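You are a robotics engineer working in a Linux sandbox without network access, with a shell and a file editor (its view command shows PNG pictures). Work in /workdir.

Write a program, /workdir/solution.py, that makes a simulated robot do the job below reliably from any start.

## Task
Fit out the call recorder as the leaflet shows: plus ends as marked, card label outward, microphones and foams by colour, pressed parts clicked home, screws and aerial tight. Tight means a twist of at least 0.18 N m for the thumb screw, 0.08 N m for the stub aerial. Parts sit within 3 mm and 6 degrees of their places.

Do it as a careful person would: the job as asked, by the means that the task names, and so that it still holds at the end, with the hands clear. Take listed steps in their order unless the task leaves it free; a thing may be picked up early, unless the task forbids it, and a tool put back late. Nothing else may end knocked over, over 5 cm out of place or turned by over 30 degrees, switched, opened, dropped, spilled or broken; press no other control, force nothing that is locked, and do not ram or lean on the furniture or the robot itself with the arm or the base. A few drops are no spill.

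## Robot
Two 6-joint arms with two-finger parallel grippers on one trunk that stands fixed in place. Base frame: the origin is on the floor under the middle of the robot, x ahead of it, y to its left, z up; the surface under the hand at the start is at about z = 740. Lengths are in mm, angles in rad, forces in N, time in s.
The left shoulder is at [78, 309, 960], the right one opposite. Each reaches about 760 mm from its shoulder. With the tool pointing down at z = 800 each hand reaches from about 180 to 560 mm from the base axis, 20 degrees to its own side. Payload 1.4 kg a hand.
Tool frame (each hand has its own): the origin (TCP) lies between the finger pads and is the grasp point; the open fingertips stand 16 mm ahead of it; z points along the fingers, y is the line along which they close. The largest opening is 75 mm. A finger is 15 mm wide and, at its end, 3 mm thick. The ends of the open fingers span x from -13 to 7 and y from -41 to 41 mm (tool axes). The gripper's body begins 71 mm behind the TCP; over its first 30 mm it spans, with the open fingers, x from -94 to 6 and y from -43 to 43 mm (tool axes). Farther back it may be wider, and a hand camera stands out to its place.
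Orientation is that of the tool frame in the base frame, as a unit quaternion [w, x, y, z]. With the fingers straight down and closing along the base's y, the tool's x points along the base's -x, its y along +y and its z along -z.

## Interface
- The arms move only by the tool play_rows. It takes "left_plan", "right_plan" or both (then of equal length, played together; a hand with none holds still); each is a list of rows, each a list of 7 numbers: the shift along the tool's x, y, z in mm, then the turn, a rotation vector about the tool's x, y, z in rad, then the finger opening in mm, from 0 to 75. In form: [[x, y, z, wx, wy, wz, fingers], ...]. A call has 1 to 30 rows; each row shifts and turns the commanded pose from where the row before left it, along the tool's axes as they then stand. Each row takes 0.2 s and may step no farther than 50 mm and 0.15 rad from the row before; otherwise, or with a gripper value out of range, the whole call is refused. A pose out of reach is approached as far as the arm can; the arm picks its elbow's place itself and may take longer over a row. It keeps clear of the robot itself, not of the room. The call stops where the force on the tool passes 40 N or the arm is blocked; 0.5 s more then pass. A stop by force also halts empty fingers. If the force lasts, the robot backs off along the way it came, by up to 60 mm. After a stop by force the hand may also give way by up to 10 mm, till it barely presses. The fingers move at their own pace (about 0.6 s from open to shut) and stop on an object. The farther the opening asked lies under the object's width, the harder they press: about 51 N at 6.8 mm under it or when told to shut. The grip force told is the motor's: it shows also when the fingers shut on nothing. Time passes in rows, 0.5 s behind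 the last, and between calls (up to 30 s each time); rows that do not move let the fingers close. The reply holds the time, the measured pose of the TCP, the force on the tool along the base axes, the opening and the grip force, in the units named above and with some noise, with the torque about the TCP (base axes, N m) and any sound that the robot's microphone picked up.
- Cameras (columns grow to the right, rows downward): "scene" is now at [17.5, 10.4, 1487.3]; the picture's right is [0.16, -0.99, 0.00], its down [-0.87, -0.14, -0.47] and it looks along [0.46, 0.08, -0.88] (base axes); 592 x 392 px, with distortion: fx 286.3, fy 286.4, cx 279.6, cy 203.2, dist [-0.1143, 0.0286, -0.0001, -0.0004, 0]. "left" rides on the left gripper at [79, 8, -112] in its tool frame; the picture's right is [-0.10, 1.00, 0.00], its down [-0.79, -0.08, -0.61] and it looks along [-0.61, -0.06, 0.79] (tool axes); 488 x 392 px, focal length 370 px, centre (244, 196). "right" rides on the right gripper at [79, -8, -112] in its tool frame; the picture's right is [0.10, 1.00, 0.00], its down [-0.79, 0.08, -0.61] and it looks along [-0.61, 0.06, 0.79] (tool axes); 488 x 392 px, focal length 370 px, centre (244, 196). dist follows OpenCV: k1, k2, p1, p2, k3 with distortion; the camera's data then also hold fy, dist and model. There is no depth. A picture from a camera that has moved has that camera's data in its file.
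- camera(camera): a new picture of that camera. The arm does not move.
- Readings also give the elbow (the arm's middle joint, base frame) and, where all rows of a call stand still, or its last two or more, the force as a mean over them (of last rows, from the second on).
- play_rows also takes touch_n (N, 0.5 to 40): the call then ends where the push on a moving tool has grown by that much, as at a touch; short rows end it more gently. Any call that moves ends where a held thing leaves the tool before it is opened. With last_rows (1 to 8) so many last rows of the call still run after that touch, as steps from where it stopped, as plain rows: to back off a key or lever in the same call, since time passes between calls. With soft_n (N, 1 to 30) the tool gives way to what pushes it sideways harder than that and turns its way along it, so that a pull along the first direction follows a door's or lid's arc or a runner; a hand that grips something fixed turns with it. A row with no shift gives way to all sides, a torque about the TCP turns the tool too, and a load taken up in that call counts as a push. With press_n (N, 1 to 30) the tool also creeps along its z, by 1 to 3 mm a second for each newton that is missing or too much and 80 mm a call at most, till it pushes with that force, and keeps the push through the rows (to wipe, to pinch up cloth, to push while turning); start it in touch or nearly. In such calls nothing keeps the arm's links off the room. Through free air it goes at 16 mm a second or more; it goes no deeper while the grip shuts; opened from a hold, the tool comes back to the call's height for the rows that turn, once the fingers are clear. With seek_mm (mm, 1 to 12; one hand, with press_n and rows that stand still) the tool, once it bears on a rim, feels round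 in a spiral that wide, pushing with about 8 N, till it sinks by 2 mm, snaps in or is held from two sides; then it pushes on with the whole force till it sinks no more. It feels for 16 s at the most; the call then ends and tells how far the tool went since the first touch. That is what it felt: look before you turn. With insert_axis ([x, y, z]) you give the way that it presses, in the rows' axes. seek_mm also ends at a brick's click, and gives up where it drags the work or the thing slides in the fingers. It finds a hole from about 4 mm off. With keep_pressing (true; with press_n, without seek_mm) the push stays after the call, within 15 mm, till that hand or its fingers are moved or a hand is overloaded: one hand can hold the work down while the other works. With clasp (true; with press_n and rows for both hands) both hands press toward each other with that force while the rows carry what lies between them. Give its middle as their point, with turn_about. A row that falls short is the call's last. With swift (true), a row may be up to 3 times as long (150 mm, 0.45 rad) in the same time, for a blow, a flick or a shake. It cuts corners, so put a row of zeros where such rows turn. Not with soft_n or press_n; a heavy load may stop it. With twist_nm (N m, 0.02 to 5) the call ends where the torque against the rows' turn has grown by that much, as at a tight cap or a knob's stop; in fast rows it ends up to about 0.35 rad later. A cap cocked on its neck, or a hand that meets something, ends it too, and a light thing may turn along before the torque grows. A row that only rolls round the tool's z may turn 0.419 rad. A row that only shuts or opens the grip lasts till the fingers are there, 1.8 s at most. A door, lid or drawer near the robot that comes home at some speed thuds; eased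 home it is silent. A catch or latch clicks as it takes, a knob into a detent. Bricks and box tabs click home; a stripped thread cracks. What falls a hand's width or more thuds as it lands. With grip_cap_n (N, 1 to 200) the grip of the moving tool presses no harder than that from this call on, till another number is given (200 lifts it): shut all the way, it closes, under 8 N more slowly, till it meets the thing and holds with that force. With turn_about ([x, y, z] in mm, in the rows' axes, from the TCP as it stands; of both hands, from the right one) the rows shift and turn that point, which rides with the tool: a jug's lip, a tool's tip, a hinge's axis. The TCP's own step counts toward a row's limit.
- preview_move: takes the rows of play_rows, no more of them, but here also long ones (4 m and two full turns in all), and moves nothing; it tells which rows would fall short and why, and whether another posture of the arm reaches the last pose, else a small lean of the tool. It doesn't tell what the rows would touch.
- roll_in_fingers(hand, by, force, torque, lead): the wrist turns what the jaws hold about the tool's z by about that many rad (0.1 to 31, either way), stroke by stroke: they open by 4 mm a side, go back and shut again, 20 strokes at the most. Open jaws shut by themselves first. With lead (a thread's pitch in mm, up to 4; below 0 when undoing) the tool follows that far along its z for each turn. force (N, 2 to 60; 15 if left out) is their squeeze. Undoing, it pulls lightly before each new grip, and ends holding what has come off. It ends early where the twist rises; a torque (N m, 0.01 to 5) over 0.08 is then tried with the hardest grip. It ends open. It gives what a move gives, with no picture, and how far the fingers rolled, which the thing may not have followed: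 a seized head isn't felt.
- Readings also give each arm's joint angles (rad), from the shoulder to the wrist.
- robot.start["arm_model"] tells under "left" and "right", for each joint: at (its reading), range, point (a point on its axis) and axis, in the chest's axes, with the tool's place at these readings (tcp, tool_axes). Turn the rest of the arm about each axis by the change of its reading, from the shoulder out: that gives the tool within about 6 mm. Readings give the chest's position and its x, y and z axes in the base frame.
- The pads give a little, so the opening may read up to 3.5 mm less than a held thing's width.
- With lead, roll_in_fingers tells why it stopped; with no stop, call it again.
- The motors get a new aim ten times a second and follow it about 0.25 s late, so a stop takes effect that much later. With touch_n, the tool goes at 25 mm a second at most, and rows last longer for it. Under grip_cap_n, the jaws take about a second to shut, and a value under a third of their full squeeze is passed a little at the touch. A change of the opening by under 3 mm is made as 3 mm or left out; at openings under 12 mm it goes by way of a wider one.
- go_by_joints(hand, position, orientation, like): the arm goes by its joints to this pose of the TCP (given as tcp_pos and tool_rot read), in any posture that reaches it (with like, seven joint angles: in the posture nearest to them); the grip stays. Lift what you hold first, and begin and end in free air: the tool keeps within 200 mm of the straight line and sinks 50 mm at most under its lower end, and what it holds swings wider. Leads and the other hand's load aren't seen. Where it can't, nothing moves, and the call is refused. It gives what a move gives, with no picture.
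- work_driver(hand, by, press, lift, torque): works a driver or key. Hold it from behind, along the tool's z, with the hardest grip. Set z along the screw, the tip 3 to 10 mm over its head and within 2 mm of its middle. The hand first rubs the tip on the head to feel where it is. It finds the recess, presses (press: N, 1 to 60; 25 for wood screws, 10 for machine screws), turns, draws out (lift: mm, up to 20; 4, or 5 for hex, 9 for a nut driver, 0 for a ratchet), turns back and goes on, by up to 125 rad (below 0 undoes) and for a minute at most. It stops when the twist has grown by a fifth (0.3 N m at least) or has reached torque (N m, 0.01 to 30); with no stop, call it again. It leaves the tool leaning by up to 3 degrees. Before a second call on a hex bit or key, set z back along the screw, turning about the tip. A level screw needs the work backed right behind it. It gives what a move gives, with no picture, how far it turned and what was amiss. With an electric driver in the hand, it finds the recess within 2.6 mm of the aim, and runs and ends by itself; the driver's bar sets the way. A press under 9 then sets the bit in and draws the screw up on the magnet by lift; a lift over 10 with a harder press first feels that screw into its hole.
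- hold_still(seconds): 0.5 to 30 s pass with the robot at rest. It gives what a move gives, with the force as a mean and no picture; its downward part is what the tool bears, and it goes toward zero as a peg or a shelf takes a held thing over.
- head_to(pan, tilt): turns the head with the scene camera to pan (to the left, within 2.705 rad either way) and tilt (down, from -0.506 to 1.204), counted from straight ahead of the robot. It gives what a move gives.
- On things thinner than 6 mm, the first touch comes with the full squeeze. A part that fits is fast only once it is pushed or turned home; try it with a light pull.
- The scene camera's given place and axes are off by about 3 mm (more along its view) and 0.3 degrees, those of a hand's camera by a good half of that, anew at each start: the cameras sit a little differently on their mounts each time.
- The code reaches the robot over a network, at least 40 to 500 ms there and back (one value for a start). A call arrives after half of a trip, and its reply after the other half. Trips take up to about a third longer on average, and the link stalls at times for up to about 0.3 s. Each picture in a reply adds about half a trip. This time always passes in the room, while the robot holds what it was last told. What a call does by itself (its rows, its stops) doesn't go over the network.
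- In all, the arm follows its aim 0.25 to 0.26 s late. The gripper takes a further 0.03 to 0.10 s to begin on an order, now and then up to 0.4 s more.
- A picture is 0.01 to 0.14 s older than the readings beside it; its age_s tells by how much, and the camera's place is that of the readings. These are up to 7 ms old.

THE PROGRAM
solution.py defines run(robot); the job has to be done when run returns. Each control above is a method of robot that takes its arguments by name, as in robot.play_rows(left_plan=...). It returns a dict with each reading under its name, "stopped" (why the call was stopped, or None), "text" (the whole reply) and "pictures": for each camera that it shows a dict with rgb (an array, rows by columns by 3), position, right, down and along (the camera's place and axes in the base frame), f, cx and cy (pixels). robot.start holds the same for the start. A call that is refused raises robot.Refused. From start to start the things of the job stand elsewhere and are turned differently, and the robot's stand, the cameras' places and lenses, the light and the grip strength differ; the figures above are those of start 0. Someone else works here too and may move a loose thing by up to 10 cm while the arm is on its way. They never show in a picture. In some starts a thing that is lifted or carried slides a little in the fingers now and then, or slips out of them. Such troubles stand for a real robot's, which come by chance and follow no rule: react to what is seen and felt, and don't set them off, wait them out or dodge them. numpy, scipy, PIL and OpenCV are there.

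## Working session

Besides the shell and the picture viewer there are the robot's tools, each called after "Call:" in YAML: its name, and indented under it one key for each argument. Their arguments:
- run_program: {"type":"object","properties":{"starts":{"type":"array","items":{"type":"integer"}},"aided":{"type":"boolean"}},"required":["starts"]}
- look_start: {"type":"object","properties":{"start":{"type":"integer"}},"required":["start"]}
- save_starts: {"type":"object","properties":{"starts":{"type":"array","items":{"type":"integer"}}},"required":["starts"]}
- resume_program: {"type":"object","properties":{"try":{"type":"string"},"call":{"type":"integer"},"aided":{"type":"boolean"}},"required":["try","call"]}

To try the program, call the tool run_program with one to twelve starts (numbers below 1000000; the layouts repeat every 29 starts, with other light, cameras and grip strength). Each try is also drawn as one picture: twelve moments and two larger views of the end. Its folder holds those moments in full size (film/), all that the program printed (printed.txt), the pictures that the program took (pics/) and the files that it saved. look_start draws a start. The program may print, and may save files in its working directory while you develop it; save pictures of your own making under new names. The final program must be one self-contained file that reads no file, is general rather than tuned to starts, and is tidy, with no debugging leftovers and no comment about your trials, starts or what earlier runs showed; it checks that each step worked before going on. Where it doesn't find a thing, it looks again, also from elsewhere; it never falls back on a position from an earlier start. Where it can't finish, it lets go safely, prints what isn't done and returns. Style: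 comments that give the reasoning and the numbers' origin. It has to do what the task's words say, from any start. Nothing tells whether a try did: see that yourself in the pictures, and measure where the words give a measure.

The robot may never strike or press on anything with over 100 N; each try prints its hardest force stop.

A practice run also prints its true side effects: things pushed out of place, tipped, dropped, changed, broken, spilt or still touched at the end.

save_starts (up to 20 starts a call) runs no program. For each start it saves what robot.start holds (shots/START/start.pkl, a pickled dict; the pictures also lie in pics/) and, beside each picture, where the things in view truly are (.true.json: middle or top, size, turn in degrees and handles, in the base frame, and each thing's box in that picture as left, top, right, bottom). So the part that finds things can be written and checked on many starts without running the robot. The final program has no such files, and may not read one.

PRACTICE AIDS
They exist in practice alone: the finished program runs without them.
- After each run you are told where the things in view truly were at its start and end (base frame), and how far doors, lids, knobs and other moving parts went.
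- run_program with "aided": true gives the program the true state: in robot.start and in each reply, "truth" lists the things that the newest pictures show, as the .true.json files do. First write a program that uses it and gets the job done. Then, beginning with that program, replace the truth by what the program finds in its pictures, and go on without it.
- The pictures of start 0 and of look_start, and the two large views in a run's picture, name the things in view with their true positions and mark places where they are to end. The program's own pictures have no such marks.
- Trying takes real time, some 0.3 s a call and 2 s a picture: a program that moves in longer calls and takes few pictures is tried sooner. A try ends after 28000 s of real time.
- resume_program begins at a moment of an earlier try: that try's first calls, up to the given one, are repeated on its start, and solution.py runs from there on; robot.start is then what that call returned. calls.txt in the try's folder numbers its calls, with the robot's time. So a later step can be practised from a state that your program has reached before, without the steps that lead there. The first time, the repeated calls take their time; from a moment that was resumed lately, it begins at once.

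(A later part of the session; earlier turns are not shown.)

```bash
cd /workdir && wc -l dev/*.py && cat solution.py && cat dev/p1_math.py dev/p2_models.py
```

```text
    27 dev/ba.py
   100 dev/base0.py
    20 dev/dv.py
    38 dev/gm.py
    51 dev/gm2.py
    38 dev/hx.py
   218 dev/old_p3.py
   269 dev/old_p4.py
     9 dev/ov.py
   166 dev/p1_math.py
   180 dev/p2_models.py
   342 dev/p3_vision.py
   390 dev/p4_arm.py
   334 dev/p5_world.py
   167 dev/p6_plan.py
   267 dev/p7_hands.py
   367 dev/p8_job.py
    10 dev/sheet.py
    24 dev/tw.py
  3017 total
import sys; sys.path.insert(0,'/workdir/dev')
from hx import *
def run(robot):
    h=attach(robot,Job);w=h.world
    h.survey();log('survey',errs(w))
    h.persist(lambda: h.locate() or h.place_case(), 10)
    log('located',errs(w))
    for place in h.places[6:]:
        if not h.persist(lambda: h.advance(place) or place.part, 5): print("Not done:", place.name)
    for arm in w.arms: h.park(arm)
import copy

import cv2
import numpy as np
from scipy.spatial.transform import Rotation

# ---------------------------------------------------------------- geometry
# Poses are 4 x 4 matrices, lengths are in mm and angles in rad.
X, Y, Z = np.eye(3)


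def unit(v):
    v = np.asarray(v, float)
    return v / (np.linalg.norm(v, axis=-1, keepdims=True) + 1e-12)


def norm(v):
    return float(np.linalg.norm(v))


def shift(*p):
    T = np.eye(4)
    T[:3, 3] = p if len(p) == 3 else p[0]
    return T


def turn(vector):
    T = np.eye(4)
    T[:3, :3] = cv2.Rodrigues(np.asarray(vector, float))[0]
    return T


def frame(x, z, origin):
    """The pose with this z axis, and its x axis as near to x as can be."""
    z = unit(z)
    y = unit(np.cross(z, x))
    T = shift(origin)
    T[:3, :3] = np.array([np.cross(y, z), y, z]).T
    return T


def inv(T):
    out = np.eye(4)
    out[:3, :3] = T[:3, :3].T
    out[:3, 3] = -T[:3, :3].T @ T[:3, 3]
    return out


def apply(T, points):
    return np.asarray(points, float) @ T[:3, :3].T + T[:3, 3]


def rotvec(T):
    return Rotation.from_matrix(T[:3, :3]).as_rotvec()


def nudge(x):
    """The pose of a shift x[:3] and a rotation vector x[3:6]."""
    T = turn(x[3:6])
    T[:3, 3] = x[:3]
    return T


def gap(A, B):
    """Shift and turn from pose A to pose B, in A's axes."""
    D = inv(A) @ B
    return np.r_[D[:3, 3], rotvec(D)]


def about(point, x):
    """The motion nudge(x) with its turn about `point`."""
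    return shift(point) @ nudge(x) @ shift(-np.asarray(point, float))


def lever(T, origin, point):
    """Maps a small motion about `origin`, in T's axes, to that of `point` in the base's."""
    R = T[:3, :3]
    return np.block([[R, np.cross(R.T, point - origin).T], [np.zeros((3, 3)), R]])


def yaw_of(T):
    return float(np.arctan2(T[1, 0], T[0, 0]))


def wrap(angle):
    return (angle + np.pi) % (2 * np.pi) - np.pi


def circle(radius, centre, n=24):
    a = 2 * np.pi * np.arange(n) / n
    return np.c_[radius * np.cos(a), radius * np.sin(a), np.zeros(n)] + centre


def square(n):
    """A grid of n by n points between -1 and 1."""
    return np.stack(np.meshgrid(*[np.linspace(-1, 1, n)] * 2), -1).reshape(-1, 2)


class Mesh:
    """Convex coloured faces. Faces that are not 'sure' hide what lies behind
    them, but their edges are not looked for in a picture."""

    def __init__(self):
        self.faces, self.colour, self.sure = [], [], []

    def face(self, points, colour, sure=True):
        self.faces.append(np.asarray(points, float))
        self.colour.append(colour)
        self.sure.append(sure)

    def loft(self, rings, colours, sure=True):
        """Skin over rings (anticlockwise seen from the last one). One colour
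        for each band; the two ends come first and last. None leaves it out."""
        rings = np.asarray(rings, float)
        if colours[0] is not None:
            self.face(rings[0][::-1], colours[0], sure)
        for a, b, colour in zip(rings, rings[1:], colours[1:]):
            for i in range(len(a) if colour is not None else 0):
                self.face([a[i - 1], a[i], b[i], b[i - 1]], colour, sure)
        if colours[-1] is not None:
            self.face(rings[-1], colours[-1], sure)

    def box(self, xs, ys, zs, colour, sure=True):
        (x0, x1), (y0, y1) = sorted(xs), sorted(ys)
        self.loft([[(x0, y0, z), (x1, y0, z), (x1, y1, z), (x0, y1, z)] for z in zs], [colour] * 3, sure)

    def lathe(self, profile, colours, centre=(0, 0), sure=True):
        """A body of revolution from (radius, height) pairs."""
        self.loft([circle(r, (*centre, z)) for r, z in profile], colours, sure)

    def patch(self, xs, ys, z, colour, sure=True):
        (x0, x1), (y0, y1) = sorted(xs), sorted(ys)
        self.face([(x0, y0, z), (x1, y0, z), (x1, y1, z), (x0, y1, z)], colour, sure)

    def done(self, creases=False):
        """Finds the edges. Without `creases` only outlines and borders between
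        colours count, since shading is hard to foresee on small round things."""
        self.colour = np.array(self.colour)
        self.points = np.vstack(self.faces)
        self.start = np.cumsum([0] + [len(f) for f in self.faces])
        self.normal = unit([np.cross(f, np.roll(f, -1, 0)).sum(0) for f in self.faces])
        owners = {}
        for k, f in enumerate(self.faces):
            keys = [tuple(p) for p in f.round(3)]
            for i in range(len(f) if self.sure[k] else 0):
                edge = (self.start[k] + (i - 1) % len(f), self.start[k] + i)
                owners.setdefault(frozenset((keys[i - 1], keys[i])), [edge]).append(k)
        self.edge = np.array([o[0] for o in owners.values()], int).reshape(-1, 2)
        self.sides = np.array([(o[1], o[-1]) for o in owners.values()], int).reshape(-1, 2)
        a, b = self.sides.T
        self.sharp = ((a == b) | (self.colour[a] != self.colour[b])
                      | (creases & ((self.normal[a] * self.normal[b]).sum(1) < 0.8)))
        return self

    def dots(self, step):
        """About one point for each `step` squared of the surface: its place, its
        normal times the area it stands for, and its colour."""
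        corners, owner = zip(*[(f[[0, i, i + 1]], k) for k, f in enumerate(self.faces) for i in range(1, len(f) - 1)])
        a, b, c = np.array(corners).transpose(1, 0, 2)
        total = np.cumsum(np.linalg.norm(np.cross(b - a, c - a), axis=1) / 2)
        n = int(total[-1] / step ** 2)
        k = np.searchsorted(total, (np.arange(n) + 0.5) * total[-1] / n)
        s, t = (np.arange(n)[:, None] * r % 1 for r in (0.7548777, 0.5698403))      # spread evenly
        points = a[k] + np.sqrt(s) * (b[k] - a[k] + t * (c[k] - b[k]))
        face = np.array(owner)[k]
        return points, self.normal[face] * total[-1] / n, self.colour[face]
from p1_math import *

# ------------------------------------------------------------------ models
# Sizes were measured from pictures of the parts, and colours are as they look
# from above once the table's is scaled to MAT's. Each thing's z axis points up as it
# stands or is fitted, from its lowest point; a cell's runs from minus to plus.
TABLE = 740.0
MAT, GREEN, GREY, HOLE, BLACK, STEEL, BRASS, RED, YELLOW, ORANGE, BLUE, WHITE, WOOD, PAPER = range(14)
PAINTS = np.float32([(180, 166, 136), (80, 84, 55), (106, 101, 89), (18, 17, 14), (46, 44, 40), (118, 113, 103),
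                     (140, 100, 42), (145, 44, 35), (180, 142, 32), (165, 100, 45), (50, 58, 78), (215, 206, 192),
                     (187, 156, 109), (205, 195, 177)])

# Places in the case: x runs along the deck toward the yellow socket, y toward the deck.
FLOOR, RIM, DECK, LID_TOP = 7.0, 28.0, 40.0, 45.0
CRADLES = [(-56, 2), (-56, -44), (8, 2), (8, -44)]
SLOT, RING, STUD = (66, -46), (66, 2), (0, 60.3)
BOSSES = [(-102.2, -21), (102.2, -21)]
SOCKETS = {"red": (-85, 60.3), "yellow": (85, 60.3)}
HOLDER = shift(-78, -35, 8.6)       # where the card stands on the board


def slab(xs, ys, zs):
    """A box for the collision test."""
    low, high = np.sort([xs, ys, zs], 1).T
    return shift((low + high) / 2), (high - low) / 2, False


def drum(radius, zs, centre=(0, 0)):
    """An upright cylinder for the collision test."""
    return shift(*centre, np.mean(zs)), np.array([radius, radius, (zs[1] - zs[0]) / 2]), True


class Kind:
    """A sort of thing: how it looks, the room it takes and how it can rest.
    A rest is (tilt of its axis, height of its middle over what it rests on)."""

    def __init__(self, mesh, solids, rests=((0, None),), turns=1, weight=0.0):
        self.mesh, self.solids, self.weight = mesh, solids, weight      # the weight in N, where it matters
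        self.turns = turns          # how often it looks the same in a full turn; 0 if round
        self.length = mesh.points[:, 2].max()
        self.middle = np.array([0, 0, self.length / 2])
        self.size = np.linalg.norm(mesh.points - self.middle, axis=1).max()
        self.big = self.size > 100
        self.rests = [(tilt, self.length / 2 if height is None else height) for tilt, height in rests]
        self.dots = mesh.dots(self.size / (9 if self.big else 6.5))
        balls = []
        for pose, half, is_round in solids:
            r = min(half.min(), 14)
            lines = [np.linspace(r - h, h - r, int((h - r) / max(r, 8) + 1.8)) for h in half]
            points = np.stack(np.meshgrid(*lines), -1).reshape(-1, 3)
            if is_round:
                points = points[np.hypot(*points[:, :2].T) <= half[0] - r + 0.01] if r == half[0] else \
                    np.vstack([circle(half[0] - r, (0, 0, z), 8) for z in lines[2]])
            balls += [(*p, r) for p in apply(pose, points)]
        self.balls = np.array(balls)


def make_case():
    m = Mesh()
    m.box((-115, 115), (39.7, 81), (2.6, DECK), GREEN)
    m.loft([[(d - 115, d - 81, z), (115 - d, d - 81, z), (115 - d, 38.8 - d, z), (d - 115, 38.8 - d, z)]
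            for d, z in ((0, 2.6), (0, RIM), (2.8, RIM), (2.8, FLOOR))], [None, GREEN, GREEN, GREEN, GREY])
    m.lathe([(2.9, DECK), (2.9, 48)], [None, BRASS, BRASS], STUD)
    m.lathe([(12.9, FLOOR), (12.9, 15.3), (9.9, 15.3), (9.9, FLOOR + 0.1)], [None, BLACK, BLACK, BLACK, GREY], RING)
    m.box((51, 81), (-51.5, -40.5), (FLOOR, 19), GREY, sure=False)
    solids = [slab((-115, 115), (39.7, 81), (0, DECK)), slab((-115, 115), (-81, 39), (0, FLOOR)),
              slab((-115, 115), (-81, -78.2), (0, RIM)), slab((-115, 115), (36, 39), (0, RIM)),
              drum(3, (DECK, 49), STUD), drum(13, (FLOOR, 16), RING), slab((51, 81), (-51.5, -40.5), (FLOOR, 20))]
    for s, colour, boss, socket in zip((-1, 1), (RED, YELLOW), BOSSES, SOCKETS.values()):
        m.box((s * 92.15, s * 112.2), (-30.1, -11.9), (FLOOR, RIM + 0.3), GREEN)
        m.face(circle(3.07, (*boss, RIM + 0.4)), HOLE)
        m.face(circle(14, (*socket, DECK + 0.1), 32), colour)
        m.face(circle(6.1, (*socket, DECK + 0.2)), HOLE)
        solids += [slab((s * 112, s * 115), (-81, 39), (0, RIM)), slab((s * 92, s * 113), (-30, -12), (0, RIM))]
    for x, y in CRADLES:
        m.patch((x + 1.2, x + 12.2), (y - 2, y + 2), FLOOR + 0.1, RED)
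        m.patch((x + 4.7, x + 8.7), (y - 5.5, y + 5.5), FLOOR + 0.1, RED)
        for s in (-1, 1):
            m.box((x + s * 26, x + s * 29), (y - 7, y + 7), (FLOOR, 27.7), STEEL, sure=False)
            for t in (-1, 1):
                m.box((x + s * 16.85, x + s * 22.25), (y + t * 13.65, y + t * 15.65), (FLOOR, 21.1), BLACK)
            solids += [slab((x + s * 25, x + s * 29), (y - 7, y + 7), (FLOOR, 28)),
                       slab((x + s * 17, x + s * 22), (y - 15.6, y + 15.6), (FLOOR, 21))]
    return Kind(m.done(creases=True), solids, weight=8.5)


def make_lid():
    m = Mesh()
    m.box((-115, 115), (-59.9, 59.9), (6, 22.8), GREEN)       # it stands on four tabs, 6 mm high
    m.loft([[(d - 35, d - 7, z), (35 - d, d - 7, z), (35 - d, 7 - d, z), (d - 35, 7 - d, z)]
            for d, z in ((0.3, 22.8), (0.3, 39.3), (1.7, 41))], [None, BLACK, BLACK, BLACK])       # the handle
    for x, _ in BOSSES:
        m.face(circle(3.5, (x, 0, 22.9)), HOLE)
    return Kind(m.done(creases=True), [slab((-115, 115), (-60, 60), (0, 23)), slab((-35, 35), (-7, 7), (23, 41))],
                turns=2, weight=2.2)


def make_plank(length, width, height, fittings=()):
    m, boxes = Mesh(), [((-length, length), (-width, width), (0, height)), *fittings]
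    for box in boxes:
        m.box(*box, WOOD, sure=box is boxes[0])
    return Kind(m.done(creases=True), [slab(*box) for box in boxes], turns=2)


def make_leaflet():
    """An A3 sheet on a stand, leaning back by 33 degrees. It is known by its three darkest pictures."""
    lean, m, dark = turn(0.57 * Y), Mesh(), Mesh()
    m.face(apply(lean, [(0, 210, 2), (0, -210, 2), (0, -210, 301), (0, 210, 301)]), PAPER)
    for corners in ([(-77, 14), (-173, 14), (-173, 81), (-77, 81)], [(69, 42), (3, 14), (-19, 53), (45, 76)],
                    [(190, 136), (128, 112), (111, 135), (172, 159)]):
        for mesh in (m, dark):
            mesh.face(apply(lean, [(-0.3, y, z) for y, z in corners]), GREEN)
    kind = Kind(m.done(), [(lean @ shift(20, 0, 150), np.array([25, 212, 158]), False)])
    kind.dots = dark.done().dots(8)
    return kind


def make_card():
    m = Mesh()
    m.box((-11.95, 11.95), (-1, 1), (0, 32), BLUE)
    m.face([(-9.7, -1.1, 14.6), (9.7, -1.1, 14.6), (9.7, -1.1, 29.1), (-9.7, -1.1, 29.1)], WHITE)
    return Kind(m.done(), [slab((-12, 12), (-1.5, 1.5), (0, 32))])


def make_round(profile, colours, drums, rests, shiny=None):
    """A turned part. The edges of its shiny steel end are not relied on."""
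    m = Mesh()
    m.lathe(profile, colours)
    if shiny:
        m.lathe(shiny, [STEEL] * len(shiny) + [None], sure=False)
    return Kind(m.done(), [drum(r, zs) for r, *zs in drums], rests, turns=0)


def make_microphone(colour):
    return make_round([(9.7, 12.2), (10.1, 12.6), (10.1, 31.4), (9.7, 31.8), (7.8, 31.8), (7.8, 63.5), (6.1, 65.2)],
                      [colour] * 5 + [BLACK] * 3, [(5, 0, 12), (10.5, 12, 32), (8, 32, 65)],
                      [(1.64, 10), (0, 20.6)], shiny=[(4, 0), (4.9, 1), (4.9, 12.2)])


def make_foam(colour):
    return make_round([(13.5, 0), (15.9, 3), (15.9, 28.8), (13.2, 37)], [colour] * 5, [(16, 0, 38)], [(0, None), (1.57, 16)])


CASE, LID, LEAFLET, CARD = make_case(), make_lid(), make_leaflet(), make_card()
BLOCK = make_plank(120, 60.2, 30)
# The board has sixteen pegs and, at x = -78, the card's holder.
BOARD = make_plank(110, 65, 8.6, [((-93, -63), (-40, -30), (8.6, 21))] + [
    ((x - 3, x + 3), (y - 2, y + 2), (8.6, 13)) for x in (-23, 14, 51, 88) for y in (-46.7, -23.3, 23.3, 46.7)])
CELL = make_round([(10.8, 0), (12.7, 0), (12.7, 31.6), (12.7, 47.4), (12.5, 48.1), (10.8, 48.1)],
                  [STEEL, BLUE, BLUE, ORANGE, BLUE, BLUE, STEEL], [(13, 0, 48.5)], [(1.571, 13), (0, None)])
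DRIER = make_round([(8.7, 0), (9.35, 0.7), (9.35, 9.1), (9.35, 20.9), (9.35, 29.3), (8.7, 30)],
                   [WHITE, WHITE, WHITE, ORANGE, WHITE, WHITE, WHITE], [(9.5, 0, 30)], [(0, None), (1.571, 9.5)])
SCREW = make_round([(11.4, 31.8), (12.75, 33.1), (12.75, 44.4), (11.4, 45.8)], [BLACK] * 5,
                   [(3, 0, 23), (6, 23, 32), (12.7, 32, 46)], [(1.571, 12.6), (1.26, 9), (0, 0)],
                   shiny=[(1.7, 0), (2.7, 1.5), (2.7, 23), (6, 23), (6, 31.8)])
AERIAL = make_round([(10.4, 0), (10.4, 4.7), (10.4, 20), (4.4, 27), (4.4, 60.2), (3.4, 68.3)],
                    [BRASS, BRASS] + [BLACK] * 5, [(10.5, 0, 23), (4.5, 23, 69)], [(0, None), (1.571, 10.5), (1.71, 7.5)])
MICROPHONES = {"red": make_microphone(RED), "yellow": make_microphone(YELLOW)}
FOAMS = {"red": make_foam(RED), "yellow": make_foam(YELLOW)}

# A finger's sections: z, x of its far edge, y of its inner and outer faces. Its near face is at x = 6.2.
SECTIONS = np.array([(-61, -76, 3.1, 24.5), (-53.1, -66.5, 3.1, 25.25), (-10.6, -29.6, 0.97, 7.55),
                     (2.7, -16.8, 0, 5.17), (16.2, -4.65, 0.03, 2.8)])


def make_finger(s):
    m = Mesh()
    m.loft([[(x, s * a, z), (6.2, s * a, z), (6.2, s * b, z), (x, s * b, z)][::s] for z, x, a, b in SECTIONS], [BLACK] * 6)
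    if s > 0:
        m.box((-12, 6.5), (-36, 25), (-72, -61), BLACK, sure=False)       # its rack
    return m.done()


def make_body():
    m = Mesh()
    m.box((-92, 4), (-43, 43), (-105, -71), BLACK, sure=False)
    return m.done()


FINGERS, BODY = {s: make_finger(s) for s in (-1, 1)}, make_body()
```

```bash
cd /workdir && cat dev/p3_vision.py
```

```text
from p2_models import *

# ------------------------------------------------------------------ vision
# Things are found by drawing their models into a picture and moving them till
# the drawn edges lie on the picture's edges.
# Brightness and two colour differences; colour weighs more as shading spares it.
OPPONENT = np.float32([[0.33, 0.34, 0.33], [0.9, -0.9, 0], [0.4, 0.4, -0.8]])


class View:
    """A picture as a pinhole camera at `pose` (x right, y down, z along) sees it."""

    def __init__(self, rgb, f, centre, pose):
        self.rgb, self.f, self.centre, self.pose = rgb, f, np.array(centre, float), pose
        self.size = np.array(rgb.shape[1::-1])
        self.raw, self.tones = rgb, rgb @ OPPONENT.T
        self.robot = []     # (mesh, pose in the camera's frame) of robot parts in view
        self.blind = np.zeros(rgb.shape[:2], np.uint8)      # pixels that tell nothing
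        self.table = self.blind == 0                        # pixels with the table behind them

    def develop(self, gain):
        self.rgb = self.raw * gain
        self.tones = self.rgb @ OPPONENT.T

    def pixels(self, local):
        return self.f * local[..., :2] / np.maximum(local[..., 2:], 1.0) + self.centre

    def project(self, points):
        return self.pixels(apply(inv(self.pose), points))

    def rays(self, uv):
        uv = (np.asarray(uv, float) - self.centre) / self.f
        return np.concatenate([uv, np.ones_like(uv[..., :1])], -1) @ self.pose[:3, :3].T

    def at_height(self, uv, z):
        d = self.rays(uv)
        return self.pose[:3, 3] + d * (z - self.pose[2, 3]) / np.minimum(d[..., 2:], -1e-3)

    def window(self, mesh, pose, margin):
        """Corners of the part of the picture that holds this mesh."""
        uv = self.project(apply(pose, mesh.points))
        low = np.clip(uv.min(0) - margin, 0, self.size - 2).astype(int)
        return low, np.clip(uv.max(0) + margin + 1, low + 2, self.size).astype(int)


class Drawing:
    """What a view would show of items = [(mesh, pose), ...] and the robot.
    owner is the item's index, -1 for the table and -2 for the robot."""

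    def __init__(self, view, items, window=None):
        self.low, high = window or (np.zeros(2, int), view.size)
        shape = tuple((high - self.low)[::-1])
        self.f = view.f
        self.centre = view.centre - self.low
        self.near = np.zeros(shape, np.float32)     # 1 / depth
        self.owner = np.full(shape, -1, np.int16)
        self.rgb = np.empty(shape + (3,), np.float32)
        self.rgb[:] = PAINTS[MAT]
        self.paint = np.full(shape, MAT, np.uint8)
        self.up = view.pose[2, :3]
        back = inv(view.pose)
        for k, (mesh, pose) in enumerate(items):
            self.add(mesh, back @ pose, k)
        for mesh, local in view.robot:
            self.add(mesh, local, -2)

    def add(self, mesh, local, owner):
        P = apply(local, mesh.points)
        N = mesh.normal @ local[:3, :3].T
        first = mesh.start[:-1]
        away = (N * P[first]).sum(1)
        uv = self.f * P[:, :2] / np.maximum(P[:, 2:], 5.0) + self.centre
        size = self.near.shape[::-1]
        low = np.clip(np.floor(np.minimum.reduceat(uv, first)), 0, size).astype(int)
        high = np.clip(np.ceil(np.maximum.reduceat(uv, first)) + 1, 0, size).astype(int)
        shown = (away < -1e-3) & (high > low).all(1) & (np.minimum.reduceat(P[:, 2], first) > 5)
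        colour = PAINTS[mesh.colour] * (0.64 + 0.36 * N @ self.up)[:, None]    # the light comes from above
        for k in np.flatnonzero(shown):
            (u0, v0), (u1, v1) = low[k], high[k]
            mask = np.zeros((v1 - v0, u1 - u0), np.uint8)
            corners = (uv[mesh.start[k]:mesh.start[k + 1]] - low[k]) * 16
            cv2.fillConvexPoly(mask, np.rint(corners).astype(np.int32), 1, shift=4)
            a, b, c = N[k] / away[k]
            near = ((np.arange(u0, u1) - self.centre[0]) * (a / self.f)
                    + ((np.arange(v0, v1) - self.centre[1]) * (b / self.f) + c)[:, None])
            near = np.minimum(near, 1 / P[mesh.start[k]:mesh.start[k + 1], 2].min())
            area = np.s_[v0:v1, u0:u1]
            wins = (mask > 0) & (near > self.near[area])
            self.near[area][wins] = near[wins]
            self.owner[area][wins] = owner
            self.rgb[area][wins] = colour[k]
            self.paint[area][wins] = mesh.colour[k]

    def read(self, layer, uv):
        return pixel(layer, uv - self.low)


def pixel(image, uv):
    uv = np.clip(np.rint(uv).astype(int), 0, np.array(image.shape[1::-1]) - 1)
    return image[uv[..., 1], uv[..., 0]]


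def sample(image, uv):
    uv = uv.astype(np.float32)
    return cv2.remap(image, uv[..., 0], uv[..., 1], cv2.INTER_LINEAR, borderMode=cv2.BORDER_REPLICATE)


def likeness(seen, wanted, level):
    """0..1: how well colour steps `seen` match the steps `wanted` where the
    picture has the brightness `level`."""
    size, due = np.linalg.norm(seen, axis=-1), np.linalg.norm(wanted, axis=-1)
    cos = (seen * wanted).sum(-1) / (size * due + 1e-6)
    strong = size ** 2 / (size ** 2 + (0.16 * due + 0.03 * level + 2) ** 2)
    return strong * np.maximum(cos, 0) ** 2


class Outline:
    """Points on the edges of items[index] that a view should show, each with
    the colour step that is to be expected across it."""

    def __init__(self, view, items, index, margin=12, most=450):
        self.view = view
        mesh, pose = items[index]
        local = inv(view.pose) @ pose
        P = apply(local, mesh.points)
        front = (mesh.normal @ local[:3, :3].T * P[mesh.start[:-1]]).sum(1) < 0
        a, b = front[mesh.sides].T
        ends = mesh.edge[((a != b) | (mesh.sharp & a)) & (P[mesh.edge, 2].min(1) > 10)]
        uv = view.pixels(P)
        span = uv[ends[:, 1]] - uv[ends[:, 0]]
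        length = np.minimum(np.linalg.norm(span, axis=1), 600) + 1e-6
        total = np.r_[0, np.cumsum(length)]
        along = np.arange(0.7, total[-1], np.clip(total[-1] / 1500, 1.5, 3))
        k = np.searchsorted(total, along) - 1
        self.ends, self.share = ends[k], ((along - total[k]) / length[k])[:, None]
        self.normal = unit(span[k]) @ [[0, 1], [-1, 0]]
        self.lay_on(mesh)
        seen = apply(local, self.points)
        self.uv = view.pixels(seen)

        drawing = Drawing(view, items, view.window(mesh, pose, margin + 4))
        across = self.uv[:, None] + self.normal[:, None] * np.array([-1.6, 1.6])[:, None]
        tones = drawing.read(drawing.rgb, across) @ OPPONENT.T
        # Shade can undo a small step in brightness, so there the colour counts the more.
        self.stress = np.ones((len(tones), 3), np.float32)
        self.stress[:, 0] = np.clip(np.abs(tones[:, 1, 0] - tones[:, 0, 0]) / (0.42 * tones[..., 0].mean(1)), 0.45, 1) ** 2
        self.step = (tones[:, 1] - tones[:, 0]) * self.stress
        owner = drawing.read(drawing.owner, across)
        hidden = cv2.dilate((drawing.owner == -2).astype(np.uint8), np.ones((5, 5), np.uint8))
        keep = np.flatnonzero(
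            (drawing.read(drawing.near, across).min(1) * (seen[:, 2] - 2.5) < 1) & (owner == index).any(1)
            & (np.linalg.norm(self.step, axis=1) > 12) & (drawing.read(hidden, self.uv) == 0)
            & ((self.uv > 3) & (self.uv < view.size - 4)).all(1) & (pixel(view.blind, self.uv) == 0))
        if len(keep) > most:
            keep = keep[np.linspace(0, len(keep) - 1, most).astype(int)]
        for name in ("ends", "share", "normal", "points", "uv", "step", "stress"):
            setattr(self, name, getattr(self, name)[keep])
        self.count = len(keep)

    def lay_on(self, mesh):
        self.points = (1 - self.share) * mesh.points[self.ends[:, 0]] + self.share * mesh.points[self.ends[:, 1]]

    def slide(self, reach, best=3):
        """The likeliest shifts in the picture, within `reach` px, of the outline as a whole."""
        pick = np.s_[::max(1, self.count // 160)]
        stride = 1.0 if reach <= 10 else 2.0
        line = np.arange(-reach, reach + 0.1, stride)
        shifts = np.stack(np.meshgrid(line, line), -1).reshape(-1, 2)
        soft = cv2.GaussianBlur(self.view.tones, (0, 0), 0.6 * stride)
        at = self.uv[pick] + shifts[:, None]
        a, b = (sample(soft, at + s * stride * self.normal[pick]) for s in (-1.1, 1.1))
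        score = likeness((b - a) * self.stress[pick], self.step[pick], (a + b)[..., 0] / 2 * self.stress[pick, 0])
        score = score.mean(1).reshape(len(line), -1)
        peaks = np.flatnonzero(score >= cv2.dilate(score, np.ones((5, 5), np.uint8)))
        peaks = peaks[np.argsort(-score.ravel()[peaks])[:best]]
        return [(float(score.ravel()[k]), shifts[k]) for k in peaks]

    def search(self, reach):
        """Finds up to four edges across each point, to a fraction of a pixel."""
        s = np.arange(-reach - 1.5, reach + 1.6, 0.5)
        at = self.uv[:, None] + self.normal[:, None] * s[:, None]
        side = self.normal[:, None, ::-1] * (0.8, -0.8)
        line = sum(sample(self.view.tones, at + k * side) for k in (-1, 0, 1)) / 3 * self.stress[:, None]
        steps, s = line[:, 4:] - line[:, :-4], s[2:-2]
        rise = (steps * unit(self.step)[:, None]).sum(-1)
        left, mid, right = rise[:, :-2], rise[:, 1:-1], rise[:, 2:]
        quality = likeness(steps, self.step[:, None], line[:, 2:-2, 0])[:, 1:-1] * ((mid >= left) & (mid > right))
        exact = s[1:-1] + 0.25 * (right - left) / np.maximum(2 * mid - left - right, 1e-6)
        top = np.argsort(-quality, axis=1)[:, :4]
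        self.quality = np.take_along_axis(quality, top, 1)
        self.found = np.clip(np.take_along_axis(exact, top, 1), -reach - 1, reach + 1)

    def offsets(self, local):
        return ((self.view.pixels(apply(local, self.points)) - self.uv) * self.normal).sum(1)

    def match(self, offsets, blur):
        """Each point's miss in px and its weight, taking edges within about `blur` px."""
        miss = offsets[:, None] - self.found
        w = self.quality * np.exp(-0.5 * (miss / blur) ** 2)
        total = w.sum(1) + 1e-9
        return (w * miss).sum(1) / total, total / (total + 0.25)

    def support(self, offsets):
        """The share of the outline that lies on a fitting edge."""
        miss = offsets[:, None] - self.found
        return float((self.quality * np.exp(-0.5 * (miss / 1.1) ** 2)).max(1).mean())


STEPS = np.diag(np.repeat([1e-3, 1e-5], 3))       # for derivatives by differences


def settle(outline, place, x, prior, blurs):
    """Least squares on edges. place(x) is the outline's pose in the camera's
    frame; x is drawn toward zero with the information matrix `prior`.
    Returns x, the outline's support and the information that it adds."""
    for k, blur in enumerate(blurs):
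        now = outline.offsets(place(x))
        if k % 3 == 0:
            J = np.array([(outline.offsets(place(x + d)) - now) / d.sum() for d in STEPS]).T
        miss, weight = outline.match(now, blur)
        # Neighbouring points err together, so each counts for less than its own 0.3 px.
        weight = weight / (1.0 + blur ** 2)
        H = J.T @ (J * weight[:, None])
        x = x - np.linalg.solve(H + prior, J.T @ (weight * miss) + prior @ x)
    return x, outline.support(outline.offsets(place(x))), H


WIDE = (3.5, 3, 2.5, 2, 1.6, 1.3, 1, 1, 0.8)
NARROW = (1.5, 1.2, 1, 0.8, 0.7, 0.7)


def fit(view, moving, others, centre, cov):
    """Moves the first of the items `moving` about `centre` onto the picture's edges, given
    the covariance of that motion; the rest ride on it. Returns as settle() does, or None."""
    pose, back = moving[0][1], inv(view.pose)
    prior = np.linalg.inv(cov)

    def place(x):
        return back @ about(centre, x) @ pose

    def outline(x, margin=12):
        return Outline(view, [(mesh, about(centre, x) @ T) for mesh, T in moving] + others, 0, margin)

    first = outline(np.zeros(6))
    if first.count < 12:
        return None
    # First the outline is slid about as a whole, also turned a little round the line of sight.
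    middle = apply(pose, first.points).mean(0)
    J = np.array([(view.project(apply(about(centre, d), middle)) - view.project(middle)) / 1e-4
                  for d in np.eye(6) * 1e-4]).T
    reach = int(np.clip(3 * np.sqrt(np.linalg.eigvalsh(J @ cov @ J.T)[-1]), 4, 48))
    gain = cov @ J.T @ np.linalg.inv(J @ cov @ J.T + np.eye(2) * 0.25)
    ray = np.r_[0, 0, 0, unit(middle - view.pose[:3, 3])]
    roll = cov @ ray / np.sqrt(ray @ cov @ ray)
    roll -= gain @ J @ roll
    starts = []
    for k in (0, -1.3, 1.3) if abs(roll @ ray) * norm(first.uv.std(0)) > 2.5 else (0,):
        shape = outline(k * roll) if k else first
        if shape.count >= 12:
            starts += [(score * np.exp(-0.01 * (x @ prior @ x)), x) for score, d in shape.slide(reach, 2)
                       for x in [k * roll + gain @ d]]
    starts.sort(key=lambda s: -s[0])
    best = None
    for score, x in starts[:3]:
        if score < 0.75 * starts[0][0]:
            break
        for blurs, span in ((WIDE, 7), (WIDE[3:], 4), (NARROW, 3))[int(reach <= 8):]:
            shape = outline(x, span)
            if shape.count < 12:
                break
            shape.search(span)
            x, support, H = settle(shape, place, x, prior, blurs)
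        else:
            if best is None or support > best[1]:
                best = x, support, H
    return best


def misfit(rgb, paint, blur=0.06):
    """How badly a paint explains each pixel. Shade dims a paint; gloss, and
    blur by about the share `blur`, mix the colour of table or wood into it."""
    own, mat = PAINTS[paint], PAINTS[MAT]
    share, spread, mixed = {MAT: (0.95, 0.13, 0), WOOD: (0.9, 0.17, 0), WHITE: (0.85, 0.15, 0.03)}.get(paint, (0.78, 0.2, blur))
    ways = np.array([own * spread, mat * (mixed + 0.02), (PAINTS[WOOD] - mat) * mixed * 1.5])
    cov = ways.T @ ways + np.eye(3) * 3.5 ** 2
    d = (rgb - (share * own + mixed * mat)) @ np.linalg.cholesky(np.linalg.inv(cov)).astype(np.float32)
    return np.log1p(np.minimum(np.einsum("...i,...i", d, d), 50) / 3) + np.float32(np.log(np.linalg.det(cov) / 2e5) / 6)


class Clues:
    """For each pixel, how much better a paint explains it than the things
    that are known already. This finds things anywhere, to a few mm."""

    def __init__(self, view, items, play):
        self.view, self.play = view, np.ones((2 * play + 1,) * 2, np.uint8)
        smooth = cv2.GaussianBlur(view.rgb, (0, 0), 0.5)
        blur = 0.04 + 0.035 * (view.pose[2, 3] - TABLE) / view.f        # it grows with the size of a pixel
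        self.costs = np.array([misfit(smooth, paint, blur) for paint in range(len(PAINTS))])
        self.rest = self.costs[MAT].copy()
        self.near = np.zeros_like(self.rest)
        self.open = (view.blind == 0) & view.table
        self.explain(items)

    def explain(self, items, window=None):
        """Takes known things into account; they may be drawn `play` px off."""
        drawing = Drawing(self.view, items, window)
        (u, v), (h, w) = drawing.low, drawing.near.shape
        area = np.s_[v:v + h, u:u + w]
        for paint in np.unique(drawing.paint):
            there = cv2.dilate((drawing.paint == paint).astype(np.uint8), self.play) > 0
            np.minimum(self.rest[area], self.costs[paint][area], out=self.rest[area], where=there)
        self.near[area] = np.maximum(self.near[area], drawing.near)
        # The leaflet shows pictures of the very things that are looked for.
        covered = (drawing.owner == -2) | np.isin(drawing.owner, [k for k, (m, _) in enumerate(items) if m is LEAFLET.mesh])
        self.open[area] &= cv2.dilate(covered.astype(np.uint8), np.ones((7, 7), np.uint8)) == 0

    def copy(self):
        twin = copy.copy(self)
        twin.rest, twin.near, twin.open = self.rest.copy(), self.near.copy(), self.open.copy()
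        return twin

    def maps(self, kind):
        paints, index = np.unique(kind.dots[2], return_inverse=True)
        return (self.rest - self.costs[paints]) * self.open, index

    def weigh(self, kind, maps, attitude, centres, stride=1):
        """The clues under a thing in this attitude at each of `centres`: their sum
        over its whole area, as a mean, and the share of that area that is in sight."""
        (layers, index), view = maps, self.view
        back = inv(view.pose)
        R = (back @ attitude)[:3, :3]
        centres = apply(back, centres).astype(np.float32)
        area = np.maximum(-unit(centres) @ (kind.dots[1][::stride] @ R.T).T, 0).astype(np.float32)
        used = area.any(0)
        area, P = area[:, used], centres[:, None] + ((kind.dots[0][::stride][used] - kind.middle) @ R.T).astype(np.float32)
        u, v = (np.rint(P[..., i] / np.maximum(P[..., 2], 1) * view.f + view.centre[i]).astype(np.int32) for i in (0, 1))
        at = np.clip(v, 0, view.size[1] - 1) * view.size[0] + np.clip(u, 0, view.size[0] - 1)
        shown = area * ((u >= 0) & (u < view.size[0]) & (v >= 0) & (v < view.size[1])
                        & self.open.take(at) & (self.near.take(at) * (P[..., 2] - 9) < 1))
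        whole = area.sum(1) + 1e-6
        total = (shown * layers.take(at + index[::stride][used] * self.rest.size)).sum(1)
        return total * stride, total / whole, shown.sum(1) / whole
```

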